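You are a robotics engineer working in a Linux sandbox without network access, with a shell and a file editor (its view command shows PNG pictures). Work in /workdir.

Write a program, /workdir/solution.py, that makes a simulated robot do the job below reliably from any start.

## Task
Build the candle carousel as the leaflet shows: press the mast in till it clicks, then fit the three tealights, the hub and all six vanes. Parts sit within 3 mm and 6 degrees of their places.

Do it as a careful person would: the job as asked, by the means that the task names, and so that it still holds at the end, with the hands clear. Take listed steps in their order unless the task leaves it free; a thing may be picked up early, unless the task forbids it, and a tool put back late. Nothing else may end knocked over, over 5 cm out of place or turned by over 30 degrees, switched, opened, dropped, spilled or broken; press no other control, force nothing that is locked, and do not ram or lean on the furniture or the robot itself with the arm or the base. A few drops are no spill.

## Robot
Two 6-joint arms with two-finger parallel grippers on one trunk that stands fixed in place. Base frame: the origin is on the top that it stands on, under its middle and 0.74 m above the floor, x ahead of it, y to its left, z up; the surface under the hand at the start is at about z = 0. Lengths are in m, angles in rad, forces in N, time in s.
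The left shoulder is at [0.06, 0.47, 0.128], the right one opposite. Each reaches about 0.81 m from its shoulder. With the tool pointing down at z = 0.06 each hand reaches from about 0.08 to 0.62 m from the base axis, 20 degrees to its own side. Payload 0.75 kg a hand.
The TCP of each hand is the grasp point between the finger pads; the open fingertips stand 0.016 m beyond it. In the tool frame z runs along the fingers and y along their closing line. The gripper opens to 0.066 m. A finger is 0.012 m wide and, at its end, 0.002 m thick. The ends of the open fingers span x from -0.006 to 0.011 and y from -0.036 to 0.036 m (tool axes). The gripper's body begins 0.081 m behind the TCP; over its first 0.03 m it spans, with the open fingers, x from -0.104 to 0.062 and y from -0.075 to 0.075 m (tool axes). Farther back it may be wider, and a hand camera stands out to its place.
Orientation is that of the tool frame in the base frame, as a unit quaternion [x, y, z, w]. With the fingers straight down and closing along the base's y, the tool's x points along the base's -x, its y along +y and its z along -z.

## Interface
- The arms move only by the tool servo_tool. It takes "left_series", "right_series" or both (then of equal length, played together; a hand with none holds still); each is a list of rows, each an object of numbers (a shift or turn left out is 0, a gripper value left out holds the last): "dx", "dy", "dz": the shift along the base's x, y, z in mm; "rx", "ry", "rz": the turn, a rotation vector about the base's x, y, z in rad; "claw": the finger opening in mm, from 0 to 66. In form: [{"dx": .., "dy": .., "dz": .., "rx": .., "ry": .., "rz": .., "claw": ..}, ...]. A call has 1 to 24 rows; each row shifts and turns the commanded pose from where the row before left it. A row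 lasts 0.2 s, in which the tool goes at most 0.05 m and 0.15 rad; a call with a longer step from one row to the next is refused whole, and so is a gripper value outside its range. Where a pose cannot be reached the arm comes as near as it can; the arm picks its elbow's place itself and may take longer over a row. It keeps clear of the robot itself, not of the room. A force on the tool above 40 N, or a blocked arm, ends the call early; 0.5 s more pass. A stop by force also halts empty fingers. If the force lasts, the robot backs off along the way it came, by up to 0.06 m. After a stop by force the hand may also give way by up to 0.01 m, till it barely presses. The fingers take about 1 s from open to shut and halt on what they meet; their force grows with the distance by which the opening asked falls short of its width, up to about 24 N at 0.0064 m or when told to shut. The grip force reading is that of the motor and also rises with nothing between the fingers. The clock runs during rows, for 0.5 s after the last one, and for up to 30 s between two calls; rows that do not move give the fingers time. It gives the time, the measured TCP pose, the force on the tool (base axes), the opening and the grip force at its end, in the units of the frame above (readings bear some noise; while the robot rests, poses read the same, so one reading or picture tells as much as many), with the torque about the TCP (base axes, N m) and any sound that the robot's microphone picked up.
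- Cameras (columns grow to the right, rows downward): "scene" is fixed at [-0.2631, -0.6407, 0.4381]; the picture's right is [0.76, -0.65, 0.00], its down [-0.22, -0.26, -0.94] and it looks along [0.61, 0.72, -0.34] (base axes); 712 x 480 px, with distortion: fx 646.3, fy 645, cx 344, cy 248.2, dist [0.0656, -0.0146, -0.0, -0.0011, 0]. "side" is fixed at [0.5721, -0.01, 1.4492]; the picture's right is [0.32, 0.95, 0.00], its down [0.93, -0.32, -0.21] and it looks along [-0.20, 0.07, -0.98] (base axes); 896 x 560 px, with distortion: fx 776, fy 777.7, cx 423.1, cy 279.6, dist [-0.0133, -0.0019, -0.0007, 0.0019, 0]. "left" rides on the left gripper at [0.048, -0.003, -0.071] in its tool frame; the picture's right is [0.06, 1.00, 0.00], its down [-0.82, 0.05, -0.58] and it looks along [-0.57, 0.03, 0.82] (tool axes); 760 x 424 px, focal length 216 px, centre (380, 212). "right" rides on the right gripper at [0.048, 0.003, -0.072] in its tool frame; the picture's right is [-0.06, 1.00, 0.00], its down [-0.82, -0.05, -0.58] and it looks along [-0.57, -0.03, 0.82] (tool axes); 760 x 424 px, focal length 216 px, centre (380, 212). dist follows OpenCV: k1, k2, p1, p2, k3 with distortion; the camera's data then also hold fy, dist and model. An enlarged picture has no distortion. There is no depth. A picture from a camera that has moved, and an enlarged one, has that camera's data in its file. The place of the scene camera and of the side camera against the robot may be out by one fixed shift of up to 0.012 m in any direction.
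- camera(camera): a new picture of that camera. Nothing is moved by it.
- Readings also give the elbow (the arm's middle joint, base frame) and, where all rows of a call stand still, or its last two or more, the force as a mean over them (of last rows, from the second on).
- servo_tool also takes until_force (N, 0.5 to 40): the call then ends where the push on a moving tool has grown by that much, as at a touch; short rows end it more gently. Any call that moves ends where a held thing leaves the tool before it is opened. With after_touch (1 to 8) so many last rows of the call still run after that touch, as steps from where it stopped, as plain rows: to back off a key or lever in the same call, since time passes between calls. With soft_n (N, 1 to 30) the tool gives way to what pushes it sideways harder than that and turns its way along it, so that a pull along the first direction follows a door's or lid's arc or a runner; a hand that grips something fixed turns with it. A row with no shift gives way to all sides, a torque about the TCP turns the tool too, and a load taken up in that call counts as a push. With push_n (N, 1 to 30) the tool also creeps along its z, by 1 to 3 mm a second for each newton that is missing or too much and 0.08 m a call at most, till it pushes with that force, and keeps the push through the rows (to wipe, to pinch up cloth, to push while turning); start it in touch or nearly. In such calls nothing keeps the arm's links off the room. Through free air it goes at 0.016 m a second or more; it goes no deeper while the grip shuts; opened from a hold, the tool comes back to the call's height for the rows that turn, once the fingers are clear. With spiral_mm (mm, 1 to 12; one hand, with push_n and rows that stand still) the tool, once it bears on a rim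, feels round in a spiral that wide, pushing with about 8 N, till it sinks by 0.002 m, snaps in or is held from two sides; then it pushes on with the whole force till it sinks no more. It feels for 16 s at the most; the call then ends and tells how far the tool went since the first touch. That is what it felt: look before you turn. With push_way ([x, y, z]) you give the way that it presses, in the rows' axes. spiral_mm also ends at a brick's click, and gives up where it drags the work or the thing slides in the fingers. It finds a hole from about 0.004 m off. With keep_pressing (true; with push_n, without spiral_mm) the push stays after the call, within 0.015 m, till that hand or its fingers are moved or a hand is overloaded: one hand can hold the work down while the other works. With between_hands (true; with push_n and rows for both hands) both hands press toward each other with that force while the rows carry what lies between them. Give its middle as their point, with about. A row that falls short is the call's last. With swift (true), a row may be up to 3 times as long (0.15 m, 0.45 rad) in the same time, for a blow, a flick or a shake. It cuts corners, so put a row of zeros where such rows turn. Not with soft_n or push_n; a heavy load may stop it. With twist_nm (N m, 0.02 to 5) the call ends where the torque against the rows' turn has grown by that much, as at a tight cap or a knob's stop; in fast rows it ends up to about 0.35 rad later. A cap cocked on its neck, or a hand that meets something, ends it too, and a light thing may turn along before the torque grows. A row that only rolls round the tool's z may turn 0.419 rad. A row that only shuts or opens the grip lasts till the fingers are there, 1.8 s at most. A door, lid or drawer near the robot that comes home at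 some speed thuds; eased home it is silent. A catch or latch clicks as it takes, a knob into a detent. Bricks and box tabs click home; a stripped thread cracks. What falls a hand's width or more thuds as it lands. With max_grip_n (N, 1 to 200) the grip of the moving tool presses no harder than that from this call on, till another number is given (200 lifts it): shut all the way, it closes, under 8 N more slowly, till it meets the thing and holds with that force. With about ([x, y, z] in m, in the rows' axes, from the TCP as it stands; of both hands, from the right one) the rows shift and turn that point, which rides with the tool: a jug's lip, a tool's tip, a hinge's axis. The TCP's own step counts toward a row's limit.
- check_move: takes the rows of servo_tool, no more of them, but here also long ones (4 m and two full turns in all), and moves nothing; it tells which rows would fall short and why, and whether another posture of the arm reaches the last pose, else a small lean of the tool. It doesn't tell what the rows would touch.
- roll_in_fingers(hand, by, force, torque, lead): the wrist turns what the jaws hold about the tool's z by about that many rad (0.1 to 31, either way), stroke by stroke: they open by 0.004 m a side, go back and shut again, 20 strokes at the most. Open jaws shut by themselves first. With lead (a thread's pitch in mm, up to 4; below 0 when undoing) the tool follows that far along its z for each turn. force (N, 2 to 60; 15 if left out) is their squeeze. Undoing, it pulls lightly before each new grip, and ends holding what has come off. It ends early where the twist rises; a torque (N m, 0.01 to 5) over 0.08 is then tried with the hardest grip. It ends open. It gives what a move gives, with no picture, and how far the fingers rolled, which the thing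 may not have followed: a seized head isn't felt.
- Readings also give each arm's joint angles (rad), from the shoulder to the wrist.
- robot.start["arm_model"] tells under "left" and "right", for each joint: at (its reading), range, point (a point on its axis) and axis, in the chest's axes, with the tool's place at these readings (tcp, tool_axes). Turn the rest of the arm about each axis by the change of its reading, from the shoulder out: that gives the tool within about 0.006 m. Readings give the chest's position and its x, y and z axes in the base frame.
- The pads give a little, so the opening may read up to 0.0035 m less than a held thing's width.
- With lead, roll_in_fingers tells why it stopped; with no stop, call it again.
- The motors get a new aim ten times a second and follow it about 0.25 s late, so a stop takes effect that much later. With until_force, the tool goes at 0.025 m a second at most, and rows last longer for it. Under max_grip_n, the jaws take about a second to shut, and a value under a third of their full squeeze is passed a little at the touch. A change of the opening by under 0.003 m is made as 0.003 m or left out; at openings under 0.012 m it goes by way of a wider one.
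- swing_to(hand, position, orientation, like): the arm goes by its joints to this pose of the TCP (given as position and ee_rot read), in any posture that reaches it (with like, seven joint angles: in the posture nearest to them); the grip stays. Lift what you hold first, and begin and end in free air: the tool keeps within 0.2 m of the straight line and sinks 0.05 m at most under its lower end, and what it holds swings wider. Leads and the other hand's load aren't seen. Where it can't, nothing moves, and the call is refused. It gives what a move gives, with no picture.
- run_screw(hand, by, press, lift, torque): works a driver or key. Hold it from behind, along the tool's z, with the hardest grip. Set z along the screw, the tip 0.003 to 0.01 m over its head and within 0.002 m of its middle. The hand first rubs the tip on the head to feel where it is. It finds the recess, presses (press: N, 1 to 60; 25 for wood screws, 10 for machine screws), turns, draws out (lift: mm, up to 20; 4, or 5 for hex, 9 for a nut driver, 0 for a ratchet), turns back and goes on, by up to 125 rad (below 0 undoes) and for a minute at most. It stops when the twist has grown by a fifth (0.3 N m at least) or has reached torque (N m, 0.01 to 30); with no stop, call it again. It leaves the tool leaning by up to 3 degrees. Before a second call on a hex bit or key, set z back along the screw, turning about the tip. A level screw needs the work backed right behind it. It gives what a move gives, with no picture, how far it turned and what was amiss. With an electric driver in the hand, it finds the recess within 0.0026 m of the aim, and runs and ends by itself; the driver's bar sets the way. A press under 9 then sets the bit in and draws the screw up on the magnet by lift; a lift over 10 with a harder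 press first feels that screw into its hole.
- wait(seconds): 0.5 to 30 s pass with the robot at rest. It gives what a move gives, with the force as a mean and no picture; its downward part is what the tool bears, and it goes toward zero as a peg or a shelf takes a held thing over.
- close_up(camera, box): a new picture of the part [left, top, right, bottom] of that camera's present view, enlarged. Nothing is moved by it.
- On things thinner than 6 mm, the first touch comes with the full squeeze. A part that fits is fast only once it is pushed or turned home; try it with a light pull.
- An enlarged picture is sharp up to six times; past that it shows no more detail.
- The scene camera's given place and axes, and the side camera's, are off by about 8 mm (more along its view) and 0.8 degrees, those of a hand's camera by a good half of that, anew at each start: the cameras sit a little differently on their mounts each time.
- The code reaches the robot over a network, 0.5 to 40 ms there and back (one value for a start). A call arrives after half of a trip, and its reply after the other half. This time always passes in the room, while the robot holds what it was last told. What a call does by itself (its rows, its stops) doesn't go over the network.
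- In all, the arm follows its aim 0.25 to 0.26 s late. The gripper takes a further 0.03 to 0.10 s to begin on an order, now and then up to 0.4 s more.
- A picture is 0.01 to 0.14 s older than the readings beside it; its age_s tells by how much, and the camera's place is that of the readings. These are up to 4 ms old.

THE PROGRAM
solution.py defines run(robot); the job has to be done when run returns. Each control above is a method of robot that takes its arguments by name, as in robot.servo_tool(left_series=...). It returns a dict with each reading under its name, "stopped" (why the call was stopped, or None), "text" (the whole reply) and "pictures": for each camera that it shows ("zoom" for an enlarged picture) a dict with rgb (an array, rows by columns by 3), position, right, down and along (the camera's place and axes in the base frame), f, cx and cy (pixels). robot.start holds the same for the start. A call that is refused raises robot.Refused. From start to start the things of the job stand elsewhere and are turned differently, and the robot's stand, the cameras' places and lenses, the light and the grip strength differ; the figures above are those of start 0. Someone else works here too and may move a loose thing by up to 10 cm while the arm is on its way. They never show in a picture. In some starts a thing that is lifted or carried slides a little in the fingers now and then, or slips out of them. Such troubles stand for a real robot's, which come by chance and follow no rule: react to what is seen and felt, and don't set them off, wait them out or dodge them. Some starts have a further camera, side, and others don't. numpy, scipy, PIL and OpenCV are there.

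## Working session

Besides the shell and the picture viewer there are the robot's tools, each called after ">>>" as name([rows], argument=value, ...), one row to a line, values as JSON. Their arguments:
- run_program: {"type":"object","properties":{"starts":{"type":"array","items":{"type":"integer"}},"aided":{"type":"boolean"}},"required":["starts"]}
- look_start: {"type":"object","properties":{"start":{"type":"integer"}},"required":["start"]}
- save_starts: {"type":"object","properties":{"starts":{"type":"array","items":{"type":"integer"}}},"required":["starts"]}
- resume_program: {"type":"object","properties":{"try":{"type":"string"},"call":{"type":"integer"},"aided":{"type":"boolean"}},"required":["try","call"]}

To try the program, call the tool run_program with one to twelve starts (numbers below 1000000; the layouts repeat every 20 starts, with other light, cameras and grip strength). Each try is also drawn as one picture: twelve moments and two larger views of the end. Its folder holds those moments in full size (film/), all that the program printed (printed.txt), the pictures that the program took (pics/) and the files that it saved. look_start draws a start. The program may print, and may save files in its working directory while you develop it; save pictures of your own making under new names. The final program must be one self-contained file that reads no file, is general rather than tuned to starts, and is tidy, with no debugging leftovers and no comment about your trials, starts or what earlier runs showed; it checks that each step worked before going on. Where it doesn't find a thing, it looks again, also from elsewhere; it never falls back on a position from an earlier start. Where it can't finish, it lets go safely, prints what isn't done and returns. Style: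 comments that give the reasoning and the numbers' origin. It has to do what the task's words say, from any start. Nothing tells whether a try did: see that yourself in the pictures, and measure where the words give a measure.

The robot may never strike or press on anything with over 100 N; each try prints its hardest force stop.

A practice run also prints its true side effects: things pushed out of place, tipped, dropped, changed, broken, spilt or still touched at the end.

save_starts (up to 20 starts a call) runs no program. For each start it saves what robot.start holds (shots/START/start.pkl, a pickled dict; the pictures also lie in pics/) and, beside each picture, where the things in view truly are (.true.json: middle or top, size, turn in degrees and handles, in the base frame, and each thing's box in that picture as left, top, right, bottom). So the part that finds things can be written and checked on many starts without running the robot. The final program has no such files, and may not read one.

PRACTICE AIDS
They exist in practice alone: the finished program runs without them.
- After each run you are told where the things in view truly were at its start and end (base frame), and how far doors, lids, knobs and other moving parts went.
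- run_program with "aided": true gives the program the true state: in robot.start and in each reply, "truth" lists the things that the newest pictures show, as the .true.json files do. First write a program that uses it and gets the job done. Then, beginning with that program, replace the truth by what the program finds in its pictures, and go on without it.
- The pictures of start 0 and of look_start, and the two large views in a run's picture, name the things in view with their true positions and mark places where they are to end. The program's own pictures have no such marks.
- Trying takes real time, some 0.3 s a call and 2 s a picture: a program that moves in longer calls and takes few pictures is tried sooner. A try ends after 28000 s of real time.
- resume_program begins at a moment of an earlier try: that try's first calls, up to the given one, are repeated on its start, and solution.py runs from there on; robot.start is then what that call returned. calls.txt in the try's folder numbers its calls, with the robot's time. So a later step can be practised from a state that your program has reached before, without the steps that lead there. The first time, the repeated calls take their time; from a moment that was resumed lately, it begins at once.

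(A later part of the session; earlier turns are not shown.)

>>> run_program(starts=[178,179,180,181,182,183,184,185,186,187,188,189])

```text
start 178: the program ran to its end; ended at 704 s after 431 calls; force stops 0; side effects: none; picture: runs/036_start178/film.png
truly, at the start (base frame, m): red heart tealight middle [0.241, -0.042, 0.021], turned 110.0 degrees; red heart tealight middle [0.279, 0.146, 0.021], turned -112.0 degrees; red heart tealight middle [0.221, 0.252, 0.021], turned 146.0 degrees; fan hub middle [0.431, 0.258, 0.026], turned -77.0 degrees; petal vane middle [0.167, -0.214, 0.01], turned 138.0 degrees; petal vane middle [0.489, -0.094, 0.019], turned 56.0 degrees; petal vane middle [0.432, -0.227, 0.02], turned -34.0 degrees; petal vane middle [0.206, -0.126, 0.012], turned -15.0 degrees; petal vane middle [0.485, -0.354, 0.018], turned 82.0 degrees; petal vane middle [0.38, -0.389, 0.015], turned 62.0 degrees; brass mast middle [0.443, 0.13, 0.088], turned -90.0 degrees; carousel base middle [0.363, -0.02, 0.019], turned -90.0 degrees; teal work board middle [0.373, -0.02, 0.014], turned -90.0 degrees; candle carousel leaflet middle [0.64, -0.02, 0.133], turned -90.0 degrees
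truly, at the end (base frame, m): red heart tealight middle [0.314, -0.02, 0.035], turned -91.0 degrees; red heart tealight middle [0.389, 0.023, 0.035], turned 150.0 degrees; red heart tealight middle [0.388, -0.063, 0.035], turned 30.0 degrees; fan hub middle [0.363, -0.02, 0.161], turned 0.0 degrees; petal vane middle [0.301, -0.02, 0.161], turned -180.0 degrees; petal vane middle [0.424, -0.019, 0.161], turned 0.0 degrees; petal vane middle [0.332, 0.033, 0.161], turned 120.0 degrees; petal vane middle [0.332, -0.073, 0.161], turned -120.0 degrees; petal vane middle [0.394, 0.033, 0.161], turned 60.0 degrees; petal vane middle [0.394, -0.073, 0.161], turned -60.0 degrees; brass mast middle [0.363, -0.02, 0.09], turned -87.0 degrees

start 179: the program ran to its end; ended at 623 s after 415 calls; force stops 0; side effects: none; picture: runs/036_start179/film.png
truly, at the start (base frame, m): red heart tealight middle [0.208, 0.091, 0.02], turned 26.0 degrees; red heart tealight middle [0.287, 0.144, 0.021], turned -167.0 degrees; red heart tealight middle [0.199, 0.238, 0.017], turned 114.0 degrees; fan hub middle [0.43, 0.249, 0.026], turned -99.0 degrees; petal vane middle [0.266, -0.17, 0.017], turned -103.0 degrees; petal vane middle [0.349, -0.173, 0.029], turned -107.0 degrees; petal vane middle [0.477, -0.199, 0.019], turned -120.0 degrees; petal vane middle [0.269, -0.333, 0.018], turned 15.0 degrees; petal vane middle [0.358, -0.321, 0.029], turned -90.0 degrees; petal vane middle [0.454, -0.343, 0.019], turned 78.0 degrees; brass mast middle [0.443, 0.13, 0.088], turned -90.0 degrees; carousel base middle [0.363, -0.02, 0.019], turned -90.0 degrees; teal work board middle [0.373, -0.02, 0.014], turned -90.0 degrees; candle carousel leaflet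 middle [0.648, 0.026, 0.133], turned -90.0 degrees
truly, at the end (base frame, m): red heart tealight middle [0.389, 0.023, 0.035], turned 150.0 degrees; red heart tealight middle [0.314, -0.021, 0.035], turned -90.0 degrees; red heart tealight middle [0.389, -0.063, 0.035], turned 30.0 degrees; fan hub middle [0.363, -0.02, 0.161], turned -24.0 degrees; petal vane middle [0.369, -0.081, 0.161], turned -84.0 degrees; petal vane middle [0.313, -0.056, 0.161], turned -144.0 degrees; petal vane middle [0.307, 0.005, 0.161], turned 156.0 degrees; petal vane middle [0.357, 0.041, 0.161], turned 96.0 degrees; petal vane middle [0.413, 0.016, 0.161], turned 36.0 degrees; petal vane middle [0.419, -0.045, 0.161], turned -24.0 degrees; brass mast middle [0.363, -0.02, 0.09], turned -87.0 degrees

start 180: the program ran to its end; ended at 646 s after 452 calls; force stops 0; side effects: none; picture: runs/036_start180/film.png
truly, at the start (base frame, m): red heart tealight middle [0.29, 0.49, 0.017], turned 129.0 degrees; red heart tealight middle [0.232, 0.226, 0.021], turned 48.0 degrees; red heart tealight middle [0.199, 0.149, 0.017], turned -110.0 degrees; fan hub middle [0.359, 0.306, 0.026], turned -102.0 degrees; petal vane middle [0.206, -0.236, 0.01], turned 68.0 degrees; petal vane middle [0.348, -0.061, 0.029], turned 125.0 degrees; petal vane middle [0.451, -0.109, 0.019], turned -10.0 degrees; petal vane middle [0.21, -0.087, 0.015], turned 51.0 degrees; petal vane middle [0.341, -0.219, 0.02], turned 69.0 degrees; petal vane middle [0.521, -0.233, 0.015], turned 121.0 degrees; brass mast middle [0.443, 0.23, 0.088], turned -90.0 degrees; carousel base middle [0.363, 0.08, 0.019], turned -90.0 degrees; teal work board middle [0.373, 0.08, 0.014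], turned -90.0 degrees; candle carousel leaflet middle [0.64, 0.08, 0.133], turned -90.0 degrees
truly, at the end (base frame, m): red heart tealight middle [0.388, 0.037, 0.035], turned 30.0 degrees; red heart tealight middle [0.388, 0.124, 0.035], turned 151.0 degrees; red heart tealight middle [0.313, 0.082, 0.035], turned -91.0 degrees; fan hub middle [0.363, 0.08, 0.161], turned 50.0 degrees; petal vane middle [0.402, 0.127, 0.161], turned 50.0 degrees; petal vane middle [0.323, 0.033, 0.161], turned -130.0 degrees; petal vane middle [0.342, 0.138, 0.161], turned 110.0 degrees; petal vane middle [0.302, 0.091, 0.161], turned 170.0 degrees; petal vane middle [0.423, 0.07, 0.161], turned -10.0 degrees; petal vane middle [0.384, 0.023, 0.161], turned -70.0 degrees; brass mast middle [0.363, 0.08, 0.09], turned 176.0 degrees; carousel base middle [0.363, 0.08, 0.019], turned -90.0 degrees; teal work board middle [0.373, 0.08, 0.014], turned -90.0 degrees

start 181: the program ran to its end; ended at 679 s after 454 calls; force stops 0; side effects: none; picture: runs/036_start181/film.png
truly, at the start (base frame, m): red heart tealight middle [0.302, 0.048, 0.021], turned 91.0 degrees; red heart tealight middle [0.238, 0.001, 0.021], turned -115.0 degrees; red heart tealight middle [0.241, -0.088, 0.021], turned 30.0 degrees; fan hub middle [0.345, 0.26, 0.026], turned 160.0 degrees; petal vane middle [0.193, -0.364, 0.01], turned 52.0 degrees; petal vane middle [0.358, -0.246, 0.029], turned -90.0 degrees; petal vane middle [0.396, -0.207, 0.02], turned -81.0 degrees; petal vane middle [0.171, -0.18, 0.011], turned -47.0 degrees; petal vane middle [0.385, -0.407, 0.016], turned -47.0 degrees; petal vane middle [0.521, -0.351, 0.022], turned -132.0 degrees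; brass mast middle [0.443, 0.08, 0.088], turned -90.0 degrees; carousel base middle [0.363, -0.07, 0.019], turned -90.0 degrees; teal work board middle [0.373, -0.07, 0.014], turned -90.0 degrees; candle carousel leaflet middle [0.65, -0.055, 0.133], turned -91.0 degrees
truly, at the end (base frame, m): red heart tealight middle [0.389, -0.028, 0.035], turned 149.0 degrees; red heart tealight middle [0.314, -0.069, 0.035], turned -91.0 degrees; red heart tealight middle [0.389, -0.113, 0.035], turned 29.0 degrees; fan hub middle [0.364, -0.07, 0.161], turned 149.0 degrees; petal vane middle [0.311, -0.039, 0.161], turned 149.0 degrees; petal vane middle [0.31, -0.1, 0.161], turned -151.0 degrees; petal vane middle [0.365, -0.009, 0.161], turned 89.0 degrees; petal vane middle [0.417, -0.041, 0.161], turned 29.0 degrees; petal vane middle [0.363, -0.132, 0.161], turned -91.0 degrees; petal vane middle [0.416, -0.102, 0.161], turned -31.0 degrees; brass mast middle [0.363, -0.07, 0.09], turned -56.0 degrees; carousel base middle [0.363, -0.07, 0.019], turned -90.0 degrees

start 182: the program ran to its end; ended at 721 s after 415 calls; force stops 0; side effects: none; picture: runs/036_start182/film.png
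truly, at the start (base frame, m): red heart tealight middle [0.093, 0.033, 0.012], turned -94.0 degrees; red heart tealight middle [0.033, 0.107, 0.012], turned -35.0 degrees; red heart tealight middle [0.204, 0.353, 0.021], turned -122.0 degrees; fan hub middle [0.347, 0.36, 0.026], turned 68.0 degrees; petal vane middle [0.236, -0.35, 0.018], turned -19.0 degrees; petal vane middle [0.434, 0.105, 0.019], turned 53.0 degrees; petal vane middle [0.436, -0.138, 0.019], turned -117.0 degrees; petal vane middle [0.285, -0.249, 0.023], turned 24.0 degrees; petal vane middle [0.393, -0.25, 0.022], turned 177.0 degrees; petal vane middle [0.388, -0.359, 0.023], turned 146.0 degrees; brass mast middle [0.393, 0.18, 0.088], turned -90.0 degrees; carousel base middle [0.313, 0.03, 0.019], turned -90.0 degrees; teal work board middle [0.323, 0.03, 0.014], turned -90.0 degrees; candle carousel leaflet middle [0.59, 0.03, 0.133], turned -90.0 degrees
truly, at the end (base frame, m): red heart tealight middle [0.264, 0.031, 0.035], turned -91.0 degrees; red heart tealight middle [0.338, 0.073, 0.035], turned 149.0 degrees; red heart tealight middle [0.338, -0.012, 0.035], turned 30.0 degrees; fan hub middle [0.313, 0.03, 0.161], turned -149.0 degrees; petal vane middle [0.312, 0.092, 0.161], turned 91.0 degrees; petal vane middle [0.366, 0.061, 0.161], turned 31.0 degrees; petal vane middle [0.259, 0.06, 0.161], turned 151.0 degrees; petal vane middle [0.314, -0.031, 0.161], turned -89.0 degrees; petal vane middle [0.26, -0.001, 0.161], turned -149.0 degrees; petal vane middle [0.367, 0.0, 0.161], turned -29.0 degrees; brass mast middle [0.313, 0.03, 0.09], turned -4.0 degrees

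start 183: the program ran to its end; ended at 656 s after 406 calls; force stops 0; side effects: none; picture: runs/036_start183/film.png
truly, at the start (base frame, m): red heart tealight middle [0.15, 0.007, 0.012], turned 154.0 degrees; red heart tealight middle [0.232, 0.376, 0.021], turned 94.0 degrees; red heart tealight middle [0.231, 0.086, 0.021], turned 177.0 degrees; fan hub middle [0.391, 0.353, 0.026], turned 135.0 degrees; petal vane middle [0.186, 0.153, 0.01], turned 77.0 degrees; petal vane middle [0.347, -0.116, 0.019], turned 81.0 degrees; petal vane middle [0.504, -0.011, 0.019], turned -104.0 degrees; petal vane middle [0.235, -0.368, 0.014], turned -161.0 degrees; petal vane middle [0.344, -0.326, 0.019], turned -108.0 degrees; petal vane middle [0.467, -0.297, 0.018], turned -151.0 degrees; brass mast middle [0.443, 0.18, 0.088], turned -90.0 degrees; carousel base middle [0.363, 0.03, 0.019], turned -90.0 degrees; teal work board middle [0.373, 0.03, 0.014], turned -90.0 degrees; candle carousel leaflet middle [0.642, 0.046, 0.133], turned -89.0 degrees
truly, at the end (base frame, m): red heart tealight middle [0.389, -0.013, 0.035], turned 30.0 degrees; red heart tealight middle [0.389, 0.074, 0.035], turned 150.0 degrees; red heart tealight middle [0.313, 0.029, 0.035], turned -89.0 degrees; fan hub middle [0.363, 0.03, 0.161], turned -18.0 degrees; petal vane middle [0.376, -0.03, 0.161], turned -78.0 degrees; petal vane middle [0.35, 0.09, 0.161], turned 102.0 degrees; petal vane middle [0.408, 0.071, 0.161], turned 42.0 degrees; petal vane middle [0.421, 0.011, 0.161], turned -18.0 degrees; petal vane middle [0.304, 0.048, 0.161], turned 162.0 degrees; petal vane middle [0.317, -0.011, 0.161], turned -138.0 degrees; brass mast middle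 [0.363, 0.03, 0.09], turned 176.0 degrees

start 184: the program ran to its end; ended at 649 s after 405 calls; force stops 0; side effects: none; picture: runs/036_start184/film.png
truly, at the start (base frame, m): red heart tealight middle [0.234, -0.03, 0.021], turned -115.0 degrees; red heart tealight middle [0.165, 0.166, 0.012], turned -52.0 degrees; red heart tealight middle [0.266, 0.356, 0.021], turned 12.0 degrees; fan hub middle [0.436, 0.206, 0.026], turned 144.0 degrees; petal vane middle [0.279, -0.211, 0.02], turned 86.0 degrees; petal vane middle [0.358, -0.195, 0.029], turned -90.0 degrees; petal vane middle [0.445, -0.177, 0.022], turned 143.0 degrees; petal vane middle [0.281, -0.352, 0.019], turned -17.0 degrees; petal vane middle [0.358, -0.32, 0.029], turned -90.0 degrees; petal vane middle [0.502, -0.337, 0.019], turned -58.0 degrees; brass mast middle [0.443, 0.13, 0.088], turned -90.0 degrees; carousel base middle [0.363, -0.02, 0.019], turned -90.0 degrees; teal work board middle [0.373, -0.02, 0.014], turned -90.0 degrees; candle carousel leaflet middle [0.643, -0.037, 0.133], turned -90.0 degrees
truly, at the end (base frame, m): red heart tealight middle [0.314, -0.02, 0.035], turned -90.0 degrees; red heart tealight middle [0.388, 0.022, 0.035], turned 150.0 degrees; red heart tealight middle [0.388, -0.062, 0.035], turned 31.0 degrees; fan hub middle [0.363, -0.02, 0.161], turned 98.0 degrees; petal vane middle [0.372, -0.081, 0.161], turned -82.0 degrees; petal vane middle [0.315, -0.058, 0.161], turned -142.0 degrees; petal vane middle [0.411, 0.018, 0.161], turned 38.0 degrees; petal vane middle [0.42, -0.043, 0.161], turned -22.0 degrees; petal vane middle [0.354, 0.041, 0.161], turned 98.0 degrees; petal vane middle [0.306, 0.003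, 0.161], turned 158.0 degrees; brass mast middle [0.363, -0.02, 0.09], turned -86.0 degrees

start 185: the program ran to its end; ended at 854 s after 535 calls; force stops 0; side effects: none; picture: runs/036_start185/film.png
truly, at the start (base frame, m): red heart tealight middle [0.197, 0.273, 0.021], turned 55.0 degrees; red heart tealight middle [0.142, 0.183, 0.015], turned -53.0 degrees; red heart tealight middle [0.255, 0.344, 0.021], turned 113.0 degrees; fan hub middle [0.435, 0.229, 0.026], turned 116.0 degrees; petal vane middle [0.125, -0.002, 0.013], turned 146.0 degrees; petal vane middle [0.309, -0.191, 0.021], turned 143.0 degrees; petal vane middle [0.431, -0.174, 0.019], turned -134.0 degrees; petal vane middle [0.104, -0.239, 0.011], turned 64.0 degrees; petal vane middle [0.294, -0.416, 0.014], turned -160.0 degrees; petal vane middle [0.403, -0.328, 0.016], turned 17.0 degrees; brass mast middle [0.393, 0.13, 0.088], turned -90.0 degrees; carousel base middle [0.313, -0.02, 0.019], turned -90.0 degrees; teal work board middle [0.323, -0.02, 0.014], turned -90.0 degrees; candle carousel leaflet middle [0.595, -0.033, 0.133], turned -89.0 degrees
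truly, at the end (base frame, m): red heart tealight middle [0.337, 0.023, 0.035], turned 150.0 degrees; red heart tealight middle [0.264, -0.021, 0.035], turned -89.0 degrees; red heart tealight middle [0.339, -0.062, 0.035], turned 31.0 degrees; fan hub middle [0.313, -0.02, 0.161], turned -91.0 degrees; petal vane middle [0.366, -0.052, 0.161], turned -31.0 degrees; petal vane middle [0.367, 0.01, 0.161], turned 29.0 degrees; petal vane middle [0.26, -0.05, 0.161], turned -151.0 degrees; petal vane middle [0.314, 0.041, 0.161], turned 89.0 degrees; petal vane middle [0.26, 0.011, 0.161], turned 149.0 degrees; petal vane middle [0.313, -0.082, 0.161], turned -91.0 degrees; brass mast middle [0.313, -0.02, 0.09], turned -37.0 degrees

start 186: the program ran to its end; ended at 559 s after 348 calls; force stops 0; side effects: none; picture: runs/036_start186/film.png
truly, at the start (base frame, m): red heart tealight middle [0.312, 0.403, 0.021], turned -160.0 degrees; red heart tealight middle [0.113, 0.245, 0.012], turned 101.0 degrees; red heart tealight middle [0.227, 0.192, 0.021], turned -19.0 degrees; fan hub middle [0.375, 0.311, 0.026], turned -174.0 degrees; petal vane middle [0.203, 0.047, 0.008], turned -88.0 degrees; petal vane middle [0.358, -0.095, 0.029], turned -90.0 degrees; petal vane middle [0.543, -0.061, 0.017], turned -85.0 degrees; petal vane middle [0.225, -0.232, 0.018], turned -10.0 degrees; petal vane middle [0.409, -0.221, 0.023], turned -147.0 degrees; petal vane middle [0.544, -0.197, 0.01], turned -105.0 degrees; brass mast middle [0.443, 0.23, 0.088], turned -90.0 degrees; carousel base middle [0.363, 0.08, 0.019], turned -90.0 degrees; teal work board middle [0.373, 0.08, 0.014], turned -90.0 degrees; candle carousel leaflet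 middle [0.645, 0.097, 0.133], turned -90.0 degrees
truly, at the end (base frame, m): red heart tealight middle [0.388, 0.037, 0.035], turned 31.0 degrees; red heart tealight middle [0.388, 0.124, 0.035], turned 150.0 degrees; red heart tealight middle [0.313, 0.08, 0.035], turned -91.0 degrees; fan hub middle [0.363, 0.08, 0.161], turned -22.0 degrees; petal vane middle [0.354, 0.141, 0.161], turned 98.0 degrees; petal vane middle [0.314, 0.043, 0.161], turned -142.0 degrees; petal vane middle [0.306, 0.104, 0.161], turned 158.0 degrees; petal vane middle [0.42, 0.057, 0.161], turned -22.0 degrees; petal vane middle [0.371, 0.019, 0.161], turned -82.0 degrees; petal vane middle [0.411, 0.118, 0.161], turned 38.0 degrees; brass mast middle [0.363, 0.08, 0.09], turned 176.0 degrees; carousel base middle [0.363, 0.08, 0.019], turned -90.0 degrees

start 187: the program ran to its end; ended at 579 s after 382 calls; force stops 0; side effects: none; picture: runs/036_start187/film.png
truly, at the start (base frame, m): red heart tealight middle [0.144, -0.078, 0.012], turned -174.0 degrees; red heart tealight middle [0.199, 0.052, 0.017], turned 73.0 degrees; red heart tealight middle [0.274, 0.324, 0.021], turned 37.0 degrees; fan hub middle [0.424, 0.323, 0.026], turned 48.0 degrees; petal vane middle [0.278, -0.197, 0.017], turned -23.0 degrees; petal vane middle [0.358, -0.195, 0.029], turned -90.0 degrees; petal vane middle [0.437, -0.148, 0.03], turned 25.0 degrees; petal vane middle [0.206, -0.297, 0.012], turned 1.0 degrees; petal vane middle [0.543, -0.357, 0.01], turned -117.0 degrees; petal vane middle [0.387, -0.326, 0.019], turned 161.0 degrees; brass mast middle [0.443, 0.13, 0.088], turned -90.0 degrees; carousel base middle [0.363, -0.02, 0.019], turned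 -90.0 degrees; teal work board middle [0.373, -0.02, 0.014], turned -90.0 degrees; candle carousel leaflet middle [0.649, -0.04, 0.133], turned -89.0 degrees
truly, at the end (base frame, m): red heart tealight middle [0.389, -0.064, 0.035], turned 31.0 degrees; red heart tealight middle [0.313, -0.02, 0.035], turned -90.0 degrees; red heart tealight middle [0.388, 0.023, 0.035], turned 150.0 degrees; fan hub middle [0.363, -0.02, 0.161], turned 40.0 degrees; petal vane middle [0.305, 0.001, 0.161], turned 160.0 degrees; petal vane middle [0.41, 0.019, 0.161], turned 40.0 degrees; petal vane middle [0.421, -0.041, 0.161], turned -20.0 degrees; petal vane middle [0.374, -0.081, 0.161], turned -80.0 degrees; petal vane middle [0.352, 0.04, 0.161], turned 100.0 degrees; petal vane middle [0.316, -0.06, 0.161], turned -140.0 degrees; brass mast middle [0.363, -0.02, 0.09], turned -85.0 degrees

start 188: the program ran to its end; ended at 718 s after 453 calls; force stops 0; side effects: none; picture: runs/036_start188/film.png
truly, at the start (base frame, m): red heart tealight middle [0.312, 0.23, 0.021], turned 159.0 degrees; red heart tealight middle [0.207, 0.019, 0.019], turned 103.0 degrees; red heart tealight middle [0.22, 0.193, 0.021], turned -121.0 degrees; fan hub middle [0.37, 0.357, 0.026], turned 119.0 degrees; petal vane middle [0.191, -0.265, 0.007], turned -111.0 degrees; petal vane middle [0.358, -0.195, 0.029], turned -90.0 degrees; petal vane middle [0.434, -0.174, 0.03], turned 168.0 degrees; petal vane middle [0.191, -0.123, 0.014], turned 148.0 degrees; petal vane middle [0.506, -0.296, 0.018], turned 90.0 degrees; petal vane middle [0.417, -0.376, 0.018], turned -141.0 degrees; brass mast middle [0.443, 0.13, 0.088], turned -90.0 degrees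; carousel base middle [0.363, -0.02, 0.019], turned -90.0 degrees; teal work board middle [0.373, -0.02, 0.014], turned -90.0 degrees; candle carousel leaflet middle [0.64, -0.02, 0.133], turned -90.0 degrees
truly, at the end (base frame, m): red heart tealight middle [0.387, 0.023, 0.035], turned 150.0 degrees; red heart tealight middle [0.313, -0.021, 0.035], turned -89.0 degrees; red heart tealight middle [0.389, -0.063, 0.035], turned 30.0 degrees; fan hub middle [0.363, -0.02, 0.161], turned 99.0 degrees; petal vane middle [0.315, -0.059, 0.161], turned -141.0 degrees; petal vane middle [0.411, 0.019, 0.161], turned 39.0 degrees; petal vane middle [0.42, -0.042, 0.161], turned -21.0 degrees; petal vane middle [0.305, 0.002, 0.161], turned 159.0 degrees; petal vane middle [0.373, -0.081, 0.161], turned -81.0 degrees; petal vane middle [0.353, 0.041, 0.161], turned 99.0 degrees; brass mast middle [0.363, -0.02, 0.09], turned -86.0 degrees

start 189: the program ran to its end; ended at 587 s after 379 calls; force stops 0; side effects: none; picture: runs/036_start189/film.png
truly, at the start (base frame, m): red heart tealight middle [0.314, 0.326, 0.021], turned -172.0 degrees; red heart tealight middle [0.243, 0.198, 0.021], turned 84.0 degrees; red heart tealight middle [0.263, 0.47, 0.021], turned 111.0 degrees; fan hub middle [0.39, 0.39, 0.026], turned -36.0 degrees; petal vane middle [0.263, -0.155, 0.019], turned -178.0 degrees; petal vane middle [0.358, -0.096, 0.029], turned -90.0 degrees; petal vane middle [0.499, -0.082, 0.019], turned -110.0 degrees; petal vane middle [0.219, -0.287, 0.016], turned -40.0 degrees; petal vane middle [0.365, -0.266, 0.019], turned -67.0 degrees; petal vane middle [0.466, -0.253, 0.019], turned 103.0 degrees; brass mast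 middle [0.443, 0.23, 0.088], turned -90.0 degrees; carousel base middle [0.363, 0.08, 0.019], turned -90.0 degrees; teal work board middle [0.373, 0.08, 0.014], turned -90.0 degrees; candle carousel leaflet middle [0.645, 0.054, 0.133], turned -90.0 degrees
truly, at the end (base frame, m): red heart tealight middle [0.388, 0.122, 0.035], turned 151.0 degrees; red heart tealight middle [0.314, 0.08, 0.035], turned -90.0 degrees; red heart tealight middle [0.388, 0.037, 0.035], turned 33.0 degrees; fan hub middle [0.363, 0.08, 0.161], turned 96.0 degrees; petal vane middle [0.356, 0.141, 0.161], turned 96.0 degrees; petal vane middle [0.313, 0.043, 0.161], turned -144.0 degrees; petal vane middle [0.307, 0.105, 0.161], turned 156.0 degrees; petal vane middle [0.419, 0.055, 0.161], turned -24.0 degrees; petal vane middle [0.412, 0.116, 0.161], turned 36.0 degrees; petal vane middle [0.369, 0.019, 0.161], turned -84.0 degrees; brass mast middle [0.363, 0.08, 0.09], turned 121.0 degrees; carousel base middle [0.363, 0.08, 0.019], turned -90.0 degrees
```

```bash
cd /workdir; for d in runs/036_*; do echo "$d printed: [$(cat $d/printed.txt | tr '\n' ' ' | cut -c1-200)]"; done; ls runs/036_start185 runs/036_start185/film; grep -c . runs/036_start185/calls.txt; head -5 runs/036_start185/calls.txt | cut -c1-250
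```

```text
runs/036_start178 printed: []
runs/036_start179 printed: []
runs/036_start180 printed: []
runs/036_start181 printed: []
runs/036_start182 printed: []
runs/036_start183 printed: []
runs/036_start184 printed: []
runs/036_start185 printed: []
runs/036_start186 printed: []
runs/036_start187 printed: []
runs/036_start188 printed: []
runs/036_start189 printed: []
runs/036_start185:
calls.txt
film
film.png
pics
printed.txt
solution.py

runs/036_start185/film:
00_0s.png
01_29s.png
02_77s.png
03_101s.png
04_128s.png
05_187s.png
06_241s.png
07_349s.png
08_447s.png
09_557s.png
10_784s.png
11_854s.png
535
1 0.8 s swing_to
2 1.5 s swing_to
3 2.8 s servo_tool
4 2.8 s camera
5 4.5 s servo_tool
```

View /workdir/runs/036_start185/film.png

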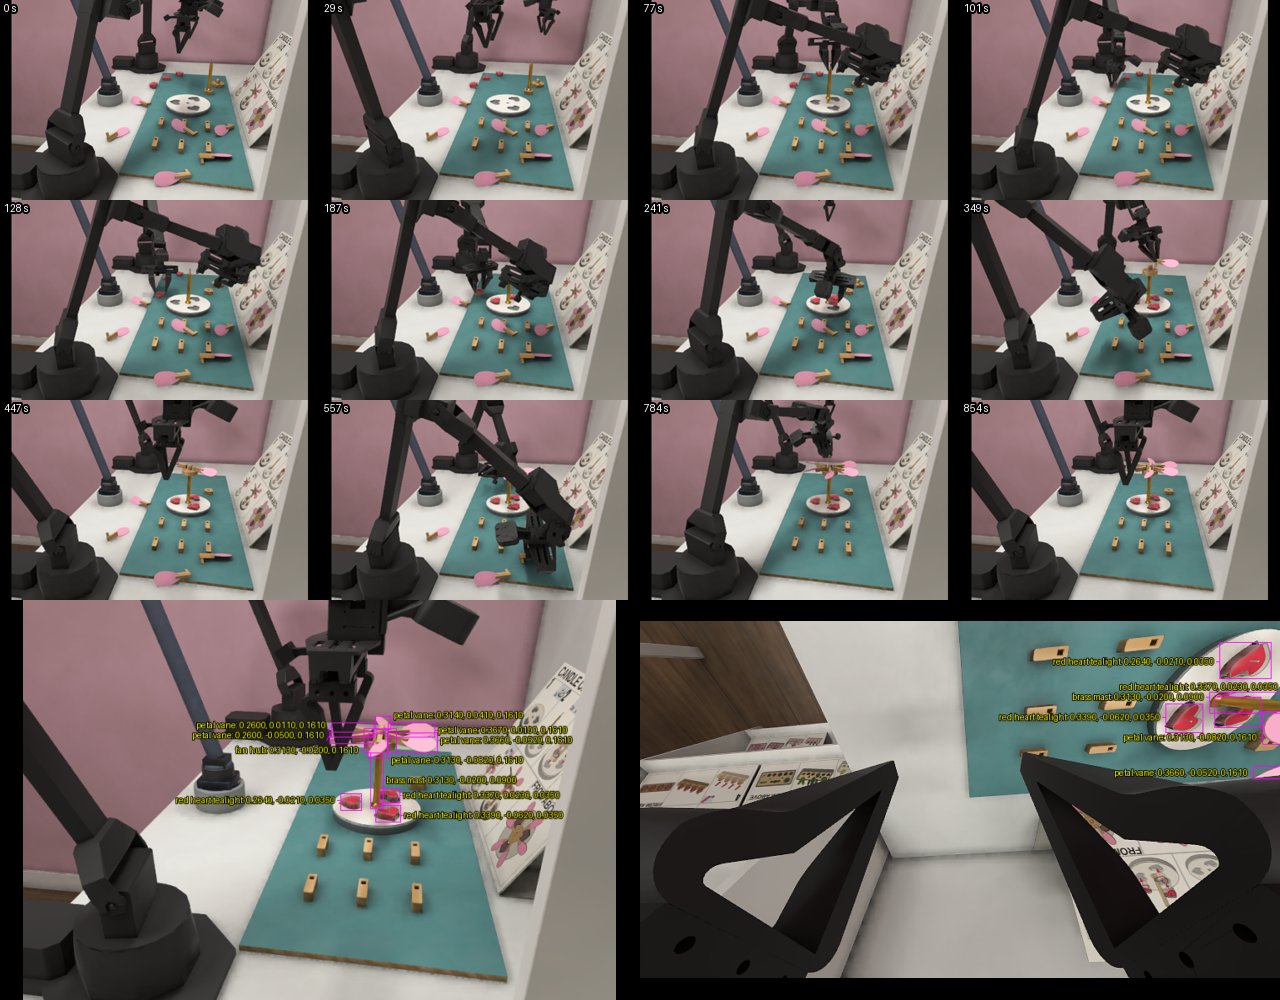

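>>> run_program(starts=[190,191,192,193,194,195,196,197,198,199,200,201])

```text
start 190: the program ran to its end; ended at 613 s after 399 calls; force stops 0; side effects: none; picture: runs/037_start190/film.png
truly, at the start (base frame, m): red heart tealight middle [0.26, 0.397, 0.021], turned -166.0 degrees; red heart tealight middle [0.162, -0.015, 0.012], turned -156.0 degrees; red heart tealight middle [0.203, 0.336, 0.018], turned 30.0 degrees; fan hub middle [0.459, 0.356, 0.026], turned 133.0 degrees; petal vane middle [0.284, -0.084, 0.019], turned -18.0 degrees; petal vane middle [0.447, -0.181, 0.015], turned -52.0 degrees; petal vane middle [0.491, 0.224, 0.019], turned 75.0 degrees; petal vane middle [0.292, -0.347, 0.019], turned -109.0 degrees; petal vane middle [0.342, -0.225, 0.023], turned -82.0 degrees; petal vane middle [0.452, -0.296, 0.019], turned 62.0 degrees; brass mast middle [0.443, 0.18, 0.088], turned -90.0 degrees; carousel base middle [0.363, 0.03, 0.019], turned -90.0 degrees; teal work board middle [0.373, 0.03, 0.014], turned -90.0 degrees; candle carousel leaflet middle [0.64, 0.03, 0.133], turned -90.0 degrees
truly, at the end (base frame, m): red heart tealight middle [0.388, -0.012, 0.035], turned 31.0 degrees; red heart tealight middle [0.314, 0.03, 0.035], turned -90.0 degrees; red heart tealight middle [0.388, 0.073, 0.035], turned 150.0 degrees; fan hub middle [0.363, 0.03, 0.161], turned -29.0 degrees; petal vane middle [0.309, 0.06, 0.161], turned 151.0 degrees; petal vane middle [0.416, 0.0, 0.161], turned -29.0 degrees; petal vane middle [0.362, 0.091, 0.161], turned 91.0 degrees; petal vane middle [0.416, 0.061, 0.161], turned 31.0 degrees; petal vane middle [0.31, -0.001, 0.161], turned -149.0 degrees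; petal vane middle [0.364, -0.031, 0.161], turned -89.0 degrees; brass mast middle [0.363, 0.03, 0.09], turned 178.0 degrees

start 191: the program ran to its end; ended at 760 s after 456 calls; force stops 0; side effects: none; picture: runs/037_start191/film.png
truly, at the start (base frame, m): red heart tealight middle [0.22, 0.035, 0.021], turned -121.0 degrees; red heart tealight middle [0.207, -0.034, 0.019], turned 144.0 degrees; red heart tealight middle [0.268, 0.32, 0.021], turned 42.0 degrees; fan hub middle [0.467, 0.288, 0.026], turned 25.0 degrees; petal vane middle [0.163, -0.294, 0.011], turned 144.0 degrees; petal vane middle [0.387, -0.208, 0.019], turned -3.0 degrees; petal vane middle [0.498, -0.183, 0.019], turned -64.0 degrees; petal vane middle [0.208, -0.379, 0.014], turned 146.0 degrees; petal vane middle [0.404, -0.383, 0.018], turned -3.0 degrees; petal vane middle [0.483, -0.298, 0.019], turned 135.0 degrees; brass mast middle [0.443, 0.13, 0.088], turned -90.0 degrees; carousel base middle [0.363, -0.02, 0.019], turned -90.0 degrees; teal work board middle [0.373, -0.02, 0.014], turned -90.0 degrees; candle carousel leaflet middle [0.646, -0.008, 0.133], turned -89.0 degrees
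truly, at the end (base frame, m): red heart tealight middle [0.314, -0.021, 0.035], turned -90.0 degrees; red heart tealight middle [0.389, -0.062, 0.035], turned 31.0 degrees; red heart tealight middle [0.389, 0.023, 0.035], turned 150.0 degrees; fan hub middle [0.363, -0.02, 0.161], turned 85.0 degrees; petal vane middle [0.357, -0.081, 0.161], turned -95.0 degrees; petal vane middle [0.368, 0.041, 0.161], turned 85.0 degrees; petal vane middle [0.419, 0.006, 0.161], turned 25.0 degrees; petal vane middle [0.413, -0.056, 0.161], turned -35.0 degrees; petal vane middle [0.313, 0.015, 0.161], turned 145.0 degrees; petal vane middle [0.307, -0.045, 0.161], turned -155.0 degrees; brass mast middle [0.363, -0.02, 0.09], turned -86.0 degrees

start 192: the program ran to its end; ended at 678 s after 416 calls; force stops 0; side effects: none; picture: runs/037_start192/film.png
truly, at the start (base frame, m): red heart tealight middle [0.201, 0.192, 0.017], turned -84.0 degrees; red heart tealight middle [0.23, 0.031, 0.021], turned 94.0 degrees; red heart tealight middle [0.293, 0.327, 0.021], turned -54.0 degrees; fan hub middle [0.473, 0.203, 0.026], turned -167.0 degrees; petal vane middle [0.188, -0.094, 0.016], turned 110.0 degrees; petal vane middle [0.425, -0.209, 0.019], turned -27.0 degrees; petal vane middle [0.465, -0.154, 0.023], turned 159.0 degrees; petal vane middle [0.209, -0.33, 0.014], turned 161.0 degrees; petal vane middle [0.426, -0.367, 0.019], turned 86.0 degrees; petal vane middle [0.486, -0.412, 0.014], turned -106.0 degrees; brass mast middle [0.443, 0.13, 0.088], turned -90.0 degrees; carousel base middle [0.363, -0.02, 0.019], turned -90.0 degrees; teal work board middle [0.373, -0.02, 0.014], turned -90.0 degrees; candle carousel leaflet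 middle [0.651, -0.021, 0.133], turned -90.0 degrees
truly, at the end (base frame, m): red heart tealight middle [0.314, -0.021, 0.035], turned -89.0 degrees; red heart tealight middle [0.389, 0.023, 0.035], turned 150.0 degrees; red heart tealight middle [0.389, -0.063, 0.035], turned 30.0 degrees; fan hub middle [0.363, -0.02, 0.161], turned 150.0 degrees; petal vane middle [0.363, 0.042, 0.161], turned 90.0 degrees; petal vane middle [0.31, 0.011, 0.161], turned 150.0 degrees; petal vane middle [0.309, -0.05, 0.161], turned -150.0 degrees; petal vane middle [0.416, -0.051, 0.161], turned -30.0 degrees; petal vane middle [0.362, -0.081, 0.161], turned -90.0 degrees; petal vane middle [0.416, 0.01, 0.161], turned 30.0 degrees; brass mast middle [0.363, -0.02, 0.09], turned -83.0 degrees

start 193: the program ran to its end; ended at 584 s after 388 calls; force stops 0; side effects: none; picture: runs/037_start193/film.png
truly, at the start (base frame, m): red heart tealight middle [0.204, 0.257, 0.018], turned 175.0 degrees; red heart tealight middle [0.116, 0.147, 0.012], turned -18.0 degrees; red heart tealight middle [0.26, 0.141, 0.021], turned -170.0 degrees; fan hub middle [0.456, 0.3, 0.026], turned -105.0 degrees; petal vane middle [0.204, -0.344, 0.012], turned -138.0 degrees; petal vane middle [0.358, -0.196, 0.029], turned -90.0 degrees; petal vane middle [0.436, -0.168, 0.029], turned -104.0 degrees; petal vane middle [0.2, -0.235, 0.012], turned -34.0 degrees; petal vane middle [0.358, -0.321, 0.029], turned -90.0 degrees; petal vane middle [0.445, -0.279, 0.02], turned -82.0 degrees; brass mast middle [0.443, 0.13, 0.088], turned -90.0 degrees; carousel base middle [0.363, -0.02, 0.019], turned -90.0 degrees; teal work board middle [0.373, -0.02,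 0.014], turned -90.0 degrees; candle carousel leaflet middle [0.641, -0.023, 0.133], turned -90.0 degrees
truly, at the end (base frame, m): red heart tealight middle [0.388, -0.062, 0.035], turned 30.0 degrees; red heart tealight middle [0.388, 0.023, 0.035], turned 149.0 degrees; red heart tealight middle [0.312, -0.019, 0.035], turned -90.0 degrees; fan hub middle [0.363, -0.02, 0.161], turned 81.0 degrees; petal vane middle [0.353, -0.081, 0.161], turned -99.0 degrees; petal vane middle [0.305, -0.041, 0.161], turned -159.0 degrees; petal vane middle [0.315, 0.019, 0.161], turned 141.0 degrees; petal vane middle [0.411, -0.058, 0.161], turned -39.0 degrees; petal vane middle [0.42, 0.002, 0.161], turned 21.0 degrees; petal vane middle [0.372, 0.041, 0.161], turned 81.0 degrees; brass mast middle [0.363, -0.02, 0.09], turned -89.0 degrees

start 194: the program ran to its end; ended at 675 s after 427 calls; force stops 0; side effects: none; picture: runs/037_start194/film.png
truly, at the start (base frame, m): red heart tealight middle [0.232, 0.32, 0.021], turned 32.0 degrees; red heart tealight middle [0.164, -0.07, 0.021], turned -171.0 degrees; red heart tealight middle [0.159, 0.17, 0.02], turned 34.0 degrees; fan hub middle [0.425, 0.175, 0.026], turned -167.0 degrees; petal vane middle [0.159, -0.306, 0.01], turned 69.0 degrees; petal vane middle [0.308, -0.245, 0.029], turned -90.0 degrees; petal vane middle [0.387, -0.191, 0.021], turned -4.0 degrees; petal vane middle [0.261, -0.436, 0.015], turned 99.0 degrees; petal vane middle [0.469, -0.311, 0.019], turned 168.0 degrees; petal vane middle [0.381, -0.415, 0.019], turned -134.0 degrees; brass mast middle [0.393, 0.08, 0.088], turned -90.0 degrees; carousel base middle [0.313, -0.07, 0.019], turned -90.0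 degrees; teal work board middle [0.323, -0.07, 0.014], turned -90.0 degrees; candle carousel leaflet middle [0.603, -0.059, 0.133], turned -90.0 degrees
truly, at the end (base frame, m): red heart tealight middle [0.339, -0.112, 0.035], turned 30.0 degrees; red heart tealight middle [0.263, -0.069, 0.035], turned -90.0 degrees; red heart tealight middle [0.338, -0.026, 0.035], turned 149.0 degrees; fan hub middle [0.313, -0.07, 0.161], turned -158.0 degrees; petal vane middle [0.304, -0.131, 0.161], turned -98.0 degrees; petal vane middle [0.256, -0.093, 0.161], turned -158.0 degrees; petal vane middle [0.37, -0.047, 0.161], turned 22.0 degrees; petal vane middle [0.361, -0.108, 0.161], turned -38.0 degrees; petal vane middle [0.321, -0.009, 0.161], turned 82.0 degrees; petal vane middle [0.264, -0.032, 0.161], turned 142.0 degrees; brass mast middle [0.313, -0.07, 0.09], turned -86.0 degrees; carousel base middle [0.313, -0.07, 0.019], turned -90.0 degrees; teal work board middle [0.323, -0.07, 0.014], turned -90.0 degrees

start 195: the program ran to its end; ended at 795 s after 467 calls; force stops 0; side effects: none; picture: runs/037_start195/film.png
truly, at the start (base frame, m): red heart tealight middle [0.237, 0.24, 0.021], turned 18.0 degrees; red heart tealight middle [0.233, 0.002, 0.021], turned -135.0 degrees; red heart tealight middle [0.305, 0.12, 0.021], turned -97.0 degrees; fan hub middle [0.411, 0.323, 0.026], turned 88.0 degrees; petal vane middle [0.225, -0.088, 0.02], turned 58.0 degrees; petal vane middle [0.428, 0.206, 0.018], turned 73.0 degrees; petal vane middle [0.502, -0.225, 0.019], turned -99.0 degrees; petal vane middle [0.179, -0.224, 0.008], turned -125.0 degrees; petal vane middle [0.311, -0.37, 0.019], turned 119.0 degrees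; petal vane middle [0.438, -0.421, 0.014], turned -89.0 degrees; brass mast middle [0.443, 0.13, 0.088], turned -90.0 degrees; carousel base middle [0.363, -0.02, 0.019], turned -90.0 degrees; teal work board middle [0.373, -0.02, 0.014], turned -90.0 degrees; candle carousel leaflet middle [0.648, -0.029, 0.133], turned -90.0 degrees
truly, at the end (base frame, m): red heart tealight middle [0.387, -0.063, 0.035], turned 30.0 degrees; red heart tealight middle [0.314, -0.02, 0.035], turned -92.0 degrees; red heart tealight middle [0.389, 0.022, 0.035], turned 150.0 degrees; fan hub middle [0.363, -0.02, 0.161], turned -146.0 degrees; petal vane middle [0.308, 0.007, 0.161], turned 154.0 degrees; petal vane middle [0.414, 0.015, 0.161], turned 34.0 degrees; petal vane middle [0.358, 0.042, 0.161], turned 94.0 degrees; petal vane middle [0.368, -0.081, 0.161], turned -86.0 degrees; petal vane middle [0.419, -0.046, 0.161], turned -26.0 degrees; petal vane middle [0.313, -0.054, 0.161], turned -146.0 degrees; brass mast middle [0.363, -0.02, 0.09], turned -58.0 degrees

start 196: the program ran to its end; ended at 1333 s after 1007 calls; force stops 0; side effects: none; picture: runs/037_start196/film.png
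truly, at the start (base frame, m): red heart tealight middle [0.22, 0.023, 0.021], turned -108.0 degrees; red heart tealight middle [0.252, 0.453, 0.021], turned -26.0 degrees; red heart tealight middle [0.307, 0.231, 0.021], turned -178.0 degrees; fan hub middle [0.488, 0.31, 0.026], turned 12.0 degrees; petal vane middle [0.283, -0.102, 0.017], turned 3.0 degrees; petal vane middle [0.397, -0.069, 0.018], turned 107.0 degrees; petal vane middle [0.465, -0.07, 0.019], turned 87.0 degrees; petal vane middle [0.271, -0.198, 0.029], turned 144.0 degrees; petal vane middle [0.339, -0.323, 0.014], turned -104.0 degrees; petal vane middle [0.475, -0.194, 0.019], turned 120.0 degrees; brass mast middle [0.443, 0.23, 0.088], turned -90.0 degrees; carousel base middle [0.363, 0.08, 0.019], turned -90.0 degrees; teal work board middle [0.373, 0.08, 0.014], turned -90.0 degrees; candle carousel leaflet middle [0.644, -0.017, 0.133], turned -91.0 degrees
truly, at the end (base frame, m): red heart tealight middle [0.315, 0.08, 0.035], turned -92.0 degrees; red heart tealight middle [0.389, 0.035, 0.035], turned 29.0 degrees; red heart tealight middle [0.391, 0.121, 0.035], turned 150.0 degrees; fan hub middle [0.365, 0.077, 0.161], turned -33.0 degrees; petal vane middle [0.313, 0.11, 0.161], turned 147.0 degrees; petal vane middle [0.416, 0.044, 0.161], turned -33.0 degrees; petal vane middle [0.42, 0.105, 0.161], turned 27.0 degrees; petal vane middle [0.31, 0.049, 0.161], turned -153.0 degrees; petal vane middle [0.368, 0.139, 0.161], turned 87.0 degrees; petal vane middle [0.362, 0.016, 0.161], turned -93.0 degrees; brass mast middle [0.365, 0.078, 0.09], turned 146.0 degrees; carousel base middle [0.365, 0.078, 0.019], turned -92.0 degrees; teal work board middle [0.373, 0.08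, 0.014], turned -90.0 degrees
Not done: 1 of 3 tealight(s) not fitted.

start 197: the program ran to its end; ended at 566 s after 386 calls; force stops 0; side effects: none; picture: runs/037_start197/film.png
truly, at the start (base frame, m): red heart tealight middle [0.248, 0.265, 0.021], turned 141.0 degrees; red heart tealight middle [0.264, 0.36, 0.021], turned 72.0 degrees; red heart tealight middle [0.153, 0.243, 0.018], turned 89.0 degrees; fan hub middle [0.327, 0.253, 0.026], turned -90.0 degrees; petal vane middle [0.11, -0.003, 0.011], turned 154.0 degrees; petal vane middle [0.308, -0.196, 0.029], turned -90.0 degrees; petal vane middle [0.454, 0.111, 0.019], turned -92.0 degrees; petal vane middle [0.199, -0.335, 0.019], turned 142.0 degrees; petal vane middle [0.387, -0.287, 0.03], turned 17.0 degrees; petal vane middle [0.407, -0.394, 0.014], turned -148.0 degrees; brass mast middle [0.393, 0.13, 0.088], turned -90.0 degrees; carousel base middle [0.313, -0.02, 0.019], turned -90.0 degrees; teal work board middle [0.323, -0.02, 0.014], turned -90.0 degrees; candle carousel leaflet middle [0.59, -0.02, 0.133], turned -90.0 degrees
truly, at the end (base frame, m): red heart tealight middle [0.263, -0.021, 0.035], turned -90.0 degrees; red heart tealight middle [0.337, -0.064, 0.035], turned 30.0 degrees; red heart tealight middle [0.339, 0.023, 0.035], turned 150.0 degrees; fan hub middle [0.313, -0.02, 0.161], turned 30.0 degrees; petal vane middle [0.366, 0.011, 0.161], turned 30.0 degrees; petal vane middle [0.313, -0.082, 0.161], turned -90.0 degrees; petal vane middle [0.26, -0.051, 0.161], turned -150.0 degrees; petal vane middle [0.259, 0.01, 0.161], turned 150.0 degrees; petal vane middle [0.366, -0.051, 0.161], turned -30.0 degrees; petal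 vane middle [0.313, 0.041, 0.161], turned 90.0 degrees; brass mast middle [0.313, -0.02, 0.09], turned -33.0 degrees

start 198: the program ran to its end; ended at 752 s after 449 calls; force stops 0; side effects: none; picture: runs/037_start198/film.png
truly, at the start (base frame, m): red heart tealight middle [0.241, -0.042, 0.021], turned 110.0 degrees; red heart tealight middle [0.279, 0.146, 0.021], turned -112.0 degrees; red heart tealight middle [0.22, 0.252, 0.021], turned 146.0 degrees; fan hub middle [0.431, 0.258, 0.026], turned -77.0 degrees; petal vane middle [0.167, -0.214, 0.01], turned 138.0 degrees; petal vane middle [0.489, -0.094, 0.019], turned 56.0 degrees; petal vane middle [0.432, -0.227, 0.02], turned -34.0 degrees; petal vane middle [0.206, -0.126, 0.012], turned -15.0 degrees; petal vane middle [0.485, -0.353, 0.018], turned 82.0 degrees; petal vane middle [0.38, -0.388, 0.015], turned 62.0 degrees; brass mast middle [0.443, 0.13, 0.088], turned -90.0 degrees; carousel base middle [0.363, -0.02, 0.019], turned -90.0 degrees; teal work board middle [0.373, -0.02, 0.014], turned -90.0 degrees; candle carousel leaflet middle [0.64, -0.02, 0.133], turned -90.0 degrees
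truly, at the end (base frame, m): red heart tealight middle [0.313, -0.02, 0.035], turned -91.0 degrees; red heart tealight middle [0.389, 0.022, 0.035], turned 150.0 degrees; red heart tealight middle [0.388, -0.064, 0.035], turned 30.0 degrees; fan hub middle [0.363, -0.02, 0.161], turned 96.0 degrees; petal vane middle [0.307, 0.005, 0.161], turned 156.0 degrees; petal vane middle [0.37, -0.081, 0.161], turned -84.0 degrees; petal vane middle [0.313, -0.056, 0.161], turned -144.0 degrees; petal vane middle [0.412, 0.016, 0.161], turned 36.0 degrees; petal vane middle [0.419, -0.045, 0.161], turned -24.0 degrees; petal vane middle [0.356, 0.041, 0.161], turned 96.0 degrees; brass mast middle [0.363, -0.02, 0.09], turned -86.0 degrees

start 199: the program ran to its end; ended at 552 s after 353 calls; force stops 0; side effects: none; picture: runs/037_start199/film.png
truly, at the start (base frame, m): red heart tealight middle [0.208, 0.091, 0.02], turned 26.0 degrees; red heart tealight middle [0.287, 0.144, 0.021], turned -167.0 degrees; red heart tealight middle [0.199, 0.238, 0.017], turned 114.0 degrees; fan hub middle [0.43, 0.249, 0.026], turned -99.0 degrees; petal vane middle [0.266, -0.17, 0.017], turned -103.0 degrees; petal vane middle [0.349, -0.173, 0.029], turned -107.0 degrees; petal vane middle [0.477, -0.199, 0.019], turned -120.0 degrees; petal vane middle [0.269, -0.333, 0.018], turned 15.0 degrees; petal vane middle [0.358, -0.32, 0.029], turned -90.0 degrees; petal vane middle [0.454, -0.343, 0.019], turned 78.0 degrees; brass mast middle [0.443, 0.13, 0.088], turned -90.0 degrees; carousel base middle [0.363, -0.02, 0.019], turned -90.0 degrees; teal work board middle [0.373, -0.02, 0.014], turned -90.0 degrees; candle carousel leaflet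 middle [0.648, 0.026, 0.133], turned -90.0 degrees
truly, at the end (base frame, m): red heart tealight middle [0.389, 0.022, 0.035], turned 150.0 degrees; red heart tealight middle [0.313, -0.021, 0.035], turned -90.0 degrees; red heart tealight middle [0.387, -0.064, 0.035], turned 27.0 degrees; fan hub middle [0.363, -0.02, 0.161], turned -28.0 degrees; petal vane middle [0.366, -0.081, 0.161], turned -88.0 degrees; petal vane middle [0.311, -0.053, 0.161], turned -148.0 degrees; petal vane middle [0.308, 0.008, 0.161], turned 152.0 degrees; petal vane middle [0.361, 0.041, 0.161], turned 92.0 degrees; petal vane middle [0.415, 0.013, 0.161], turned 32.0 degrees; petal vane middle [0.417, -0.049, 0.161], turned -28.0 degrees; brass mast middle [0.363, -0.02, 0.09], turned -86.0 degrees

start 200: the program ran to its end; ended at 618 s after 422 calls; force stops 0; side effects: none; picture: runs/037_start200/film.png
truly, at the start (base frame, m): red heart tealight middle [0.29, 0.49, 0.017], turned 129.0 degrees; red heart tealight middle [0.232, 0.226, 0.021], turned 48.0 degrees; red heart tealight middle [0.199, 0.149, 0.017], turned -110.0 degrees; fan hub middle [0.359, 0.306, 0.026], turned -102.0 degrees; petal vane middle [0.206, -0.236, 0.01], turned 68.0 degrees; petal vane middle [0.348, -0.06, 0.029], turned 125.0 degrees; petal vane middle [0.451, -0.108, 0.019], turned -10.0 degrees; petal vane middle [0.21, -0.087, 0.015], turned 51.0 degrees; petal vane middle [0.341, -0.219, 0.02], turned 69.0 degrees; petal vane middle [0.521, -0.233, 0.015], turned 122.0 degrees; brass mast middle [0.443, 0.23, 0.088], turned -90.0 degrees; carousel base middle [0.363, 0.08, 0.019], turned -90.0 degrees; teal work board middle [0.373, 0.08, 0.014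], turned -90.0 degrees; candle carousel leaflet middle [0.64, 0.08, 0.133], turned -90.0 degrees
truly, at the end (base frame, m): red heart tealight middle [0.388, 0.037, 0.035], turned 31.0 degrees; red heart tealight middle [0.387, 0.124, 0.035], turned 150.0 degrees; red heart tealight middle [0.313, 0.08, 0.035], turned -90.0 degrees; fan hub middle [0.363, 0.08, 0.161], turned 37.0 degrees; petal vane middle [0.412, 0.117, 0.161], turned 37.0 degrees; petal vane middle [0.314, 0.043, 0.161], turned -143.0 degrees; petal vane middle [0.356, 0.141, 0.161], turned 97.0 degrees; petal vane middle [0.306, 0.104, 0.161], turned 157.0 degrees; petal vane middle [0.419, 0.056, 0.161], turned -23.0 degrees; petal vane middle [0.37, 0.019, 0.161], turned -83.0 degrees; brass mast middle [0.363, 0.08, 0.09], turned 148.0 degrees; carousel base middle [0.363, 0.08, 0.019], turned -90.0 degrees; teal work board middle [0.373, 0.08, 0.014], turned -90.0 degrees

start 201: the program ran to its end; ended at 638 s after 393 calls; force stops 0; side effects: none; picture: runs/037_start201/film.png
truly, at the start (base frame, m): red heart tealight middle [0.302, 0.048, 0.021], turned 91.0 degrees; red heart tealight middle [0.238, 0.001, 0.021], turned -115.0 degrees; red heart tealight middle [0.241, -0.088, 0.021], turned 30.0 degrees; fan hub middle [0.345, 0.26, 0.026], turned 160.0 degrees; petal vane middle [0.193, -0.364, 0.01], turned 52.0 degrees; petal vane middle [0.358, -0.246, 0.029], turned -90.0 degrees; petal vane middle [0.396, -0.207, 0.02], turned -81.0 degrees; petal vane middle [0.171, -0.18, 0.011], turned -47.0 degrees; petal vane middle [0.385, -0.407, 0.016], turned -47.0 degrees; petal vane middle [0.521, -0.351, 0.022], turned -132.0 degrees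; brass mast middle [0.443, 0.08, 0.088], turned -90.0 degrees; carousel base middle [0.363, -0.07, 0.019], turned -90.0 degrees; teal work board middle [0.373, -0.07, 0.014], turned -90.0 degrees
truly, at the end (base frame, m): red heart tealight middle [0.388, -0.027, 0.035], turned 150.0 degrees; red heart tealight middle [0.313, -0.07, 0.035], turned -91.0 degrees; red heart tealight middle [0.388, -0.114, 0.035], turned 29.0 degrees; fan hub middle [0.363, -0.07, 0.161], turned 157.0 degrees; petal vane middle [0.356, -0.009, 0.161], turned 96.0 degrees; petal vane middle [0.412, -0.033, 0.161], turned 37.0 degrees; petal vane middle [0.371, -0.131, 0.161], turned -83.0 degrees; petal vane middle [0.314, -0.107, 0.161], turned -143.0 degrees; petal vane middle [0.419, -0.095, 0.161], turned -23.0 degrees; petal vane middle [0.307, -0.046, 0.161], turned 157.0 degrees; brass mast middle [0.363, -0.07, 0.09], turned -60.0 degrees
```

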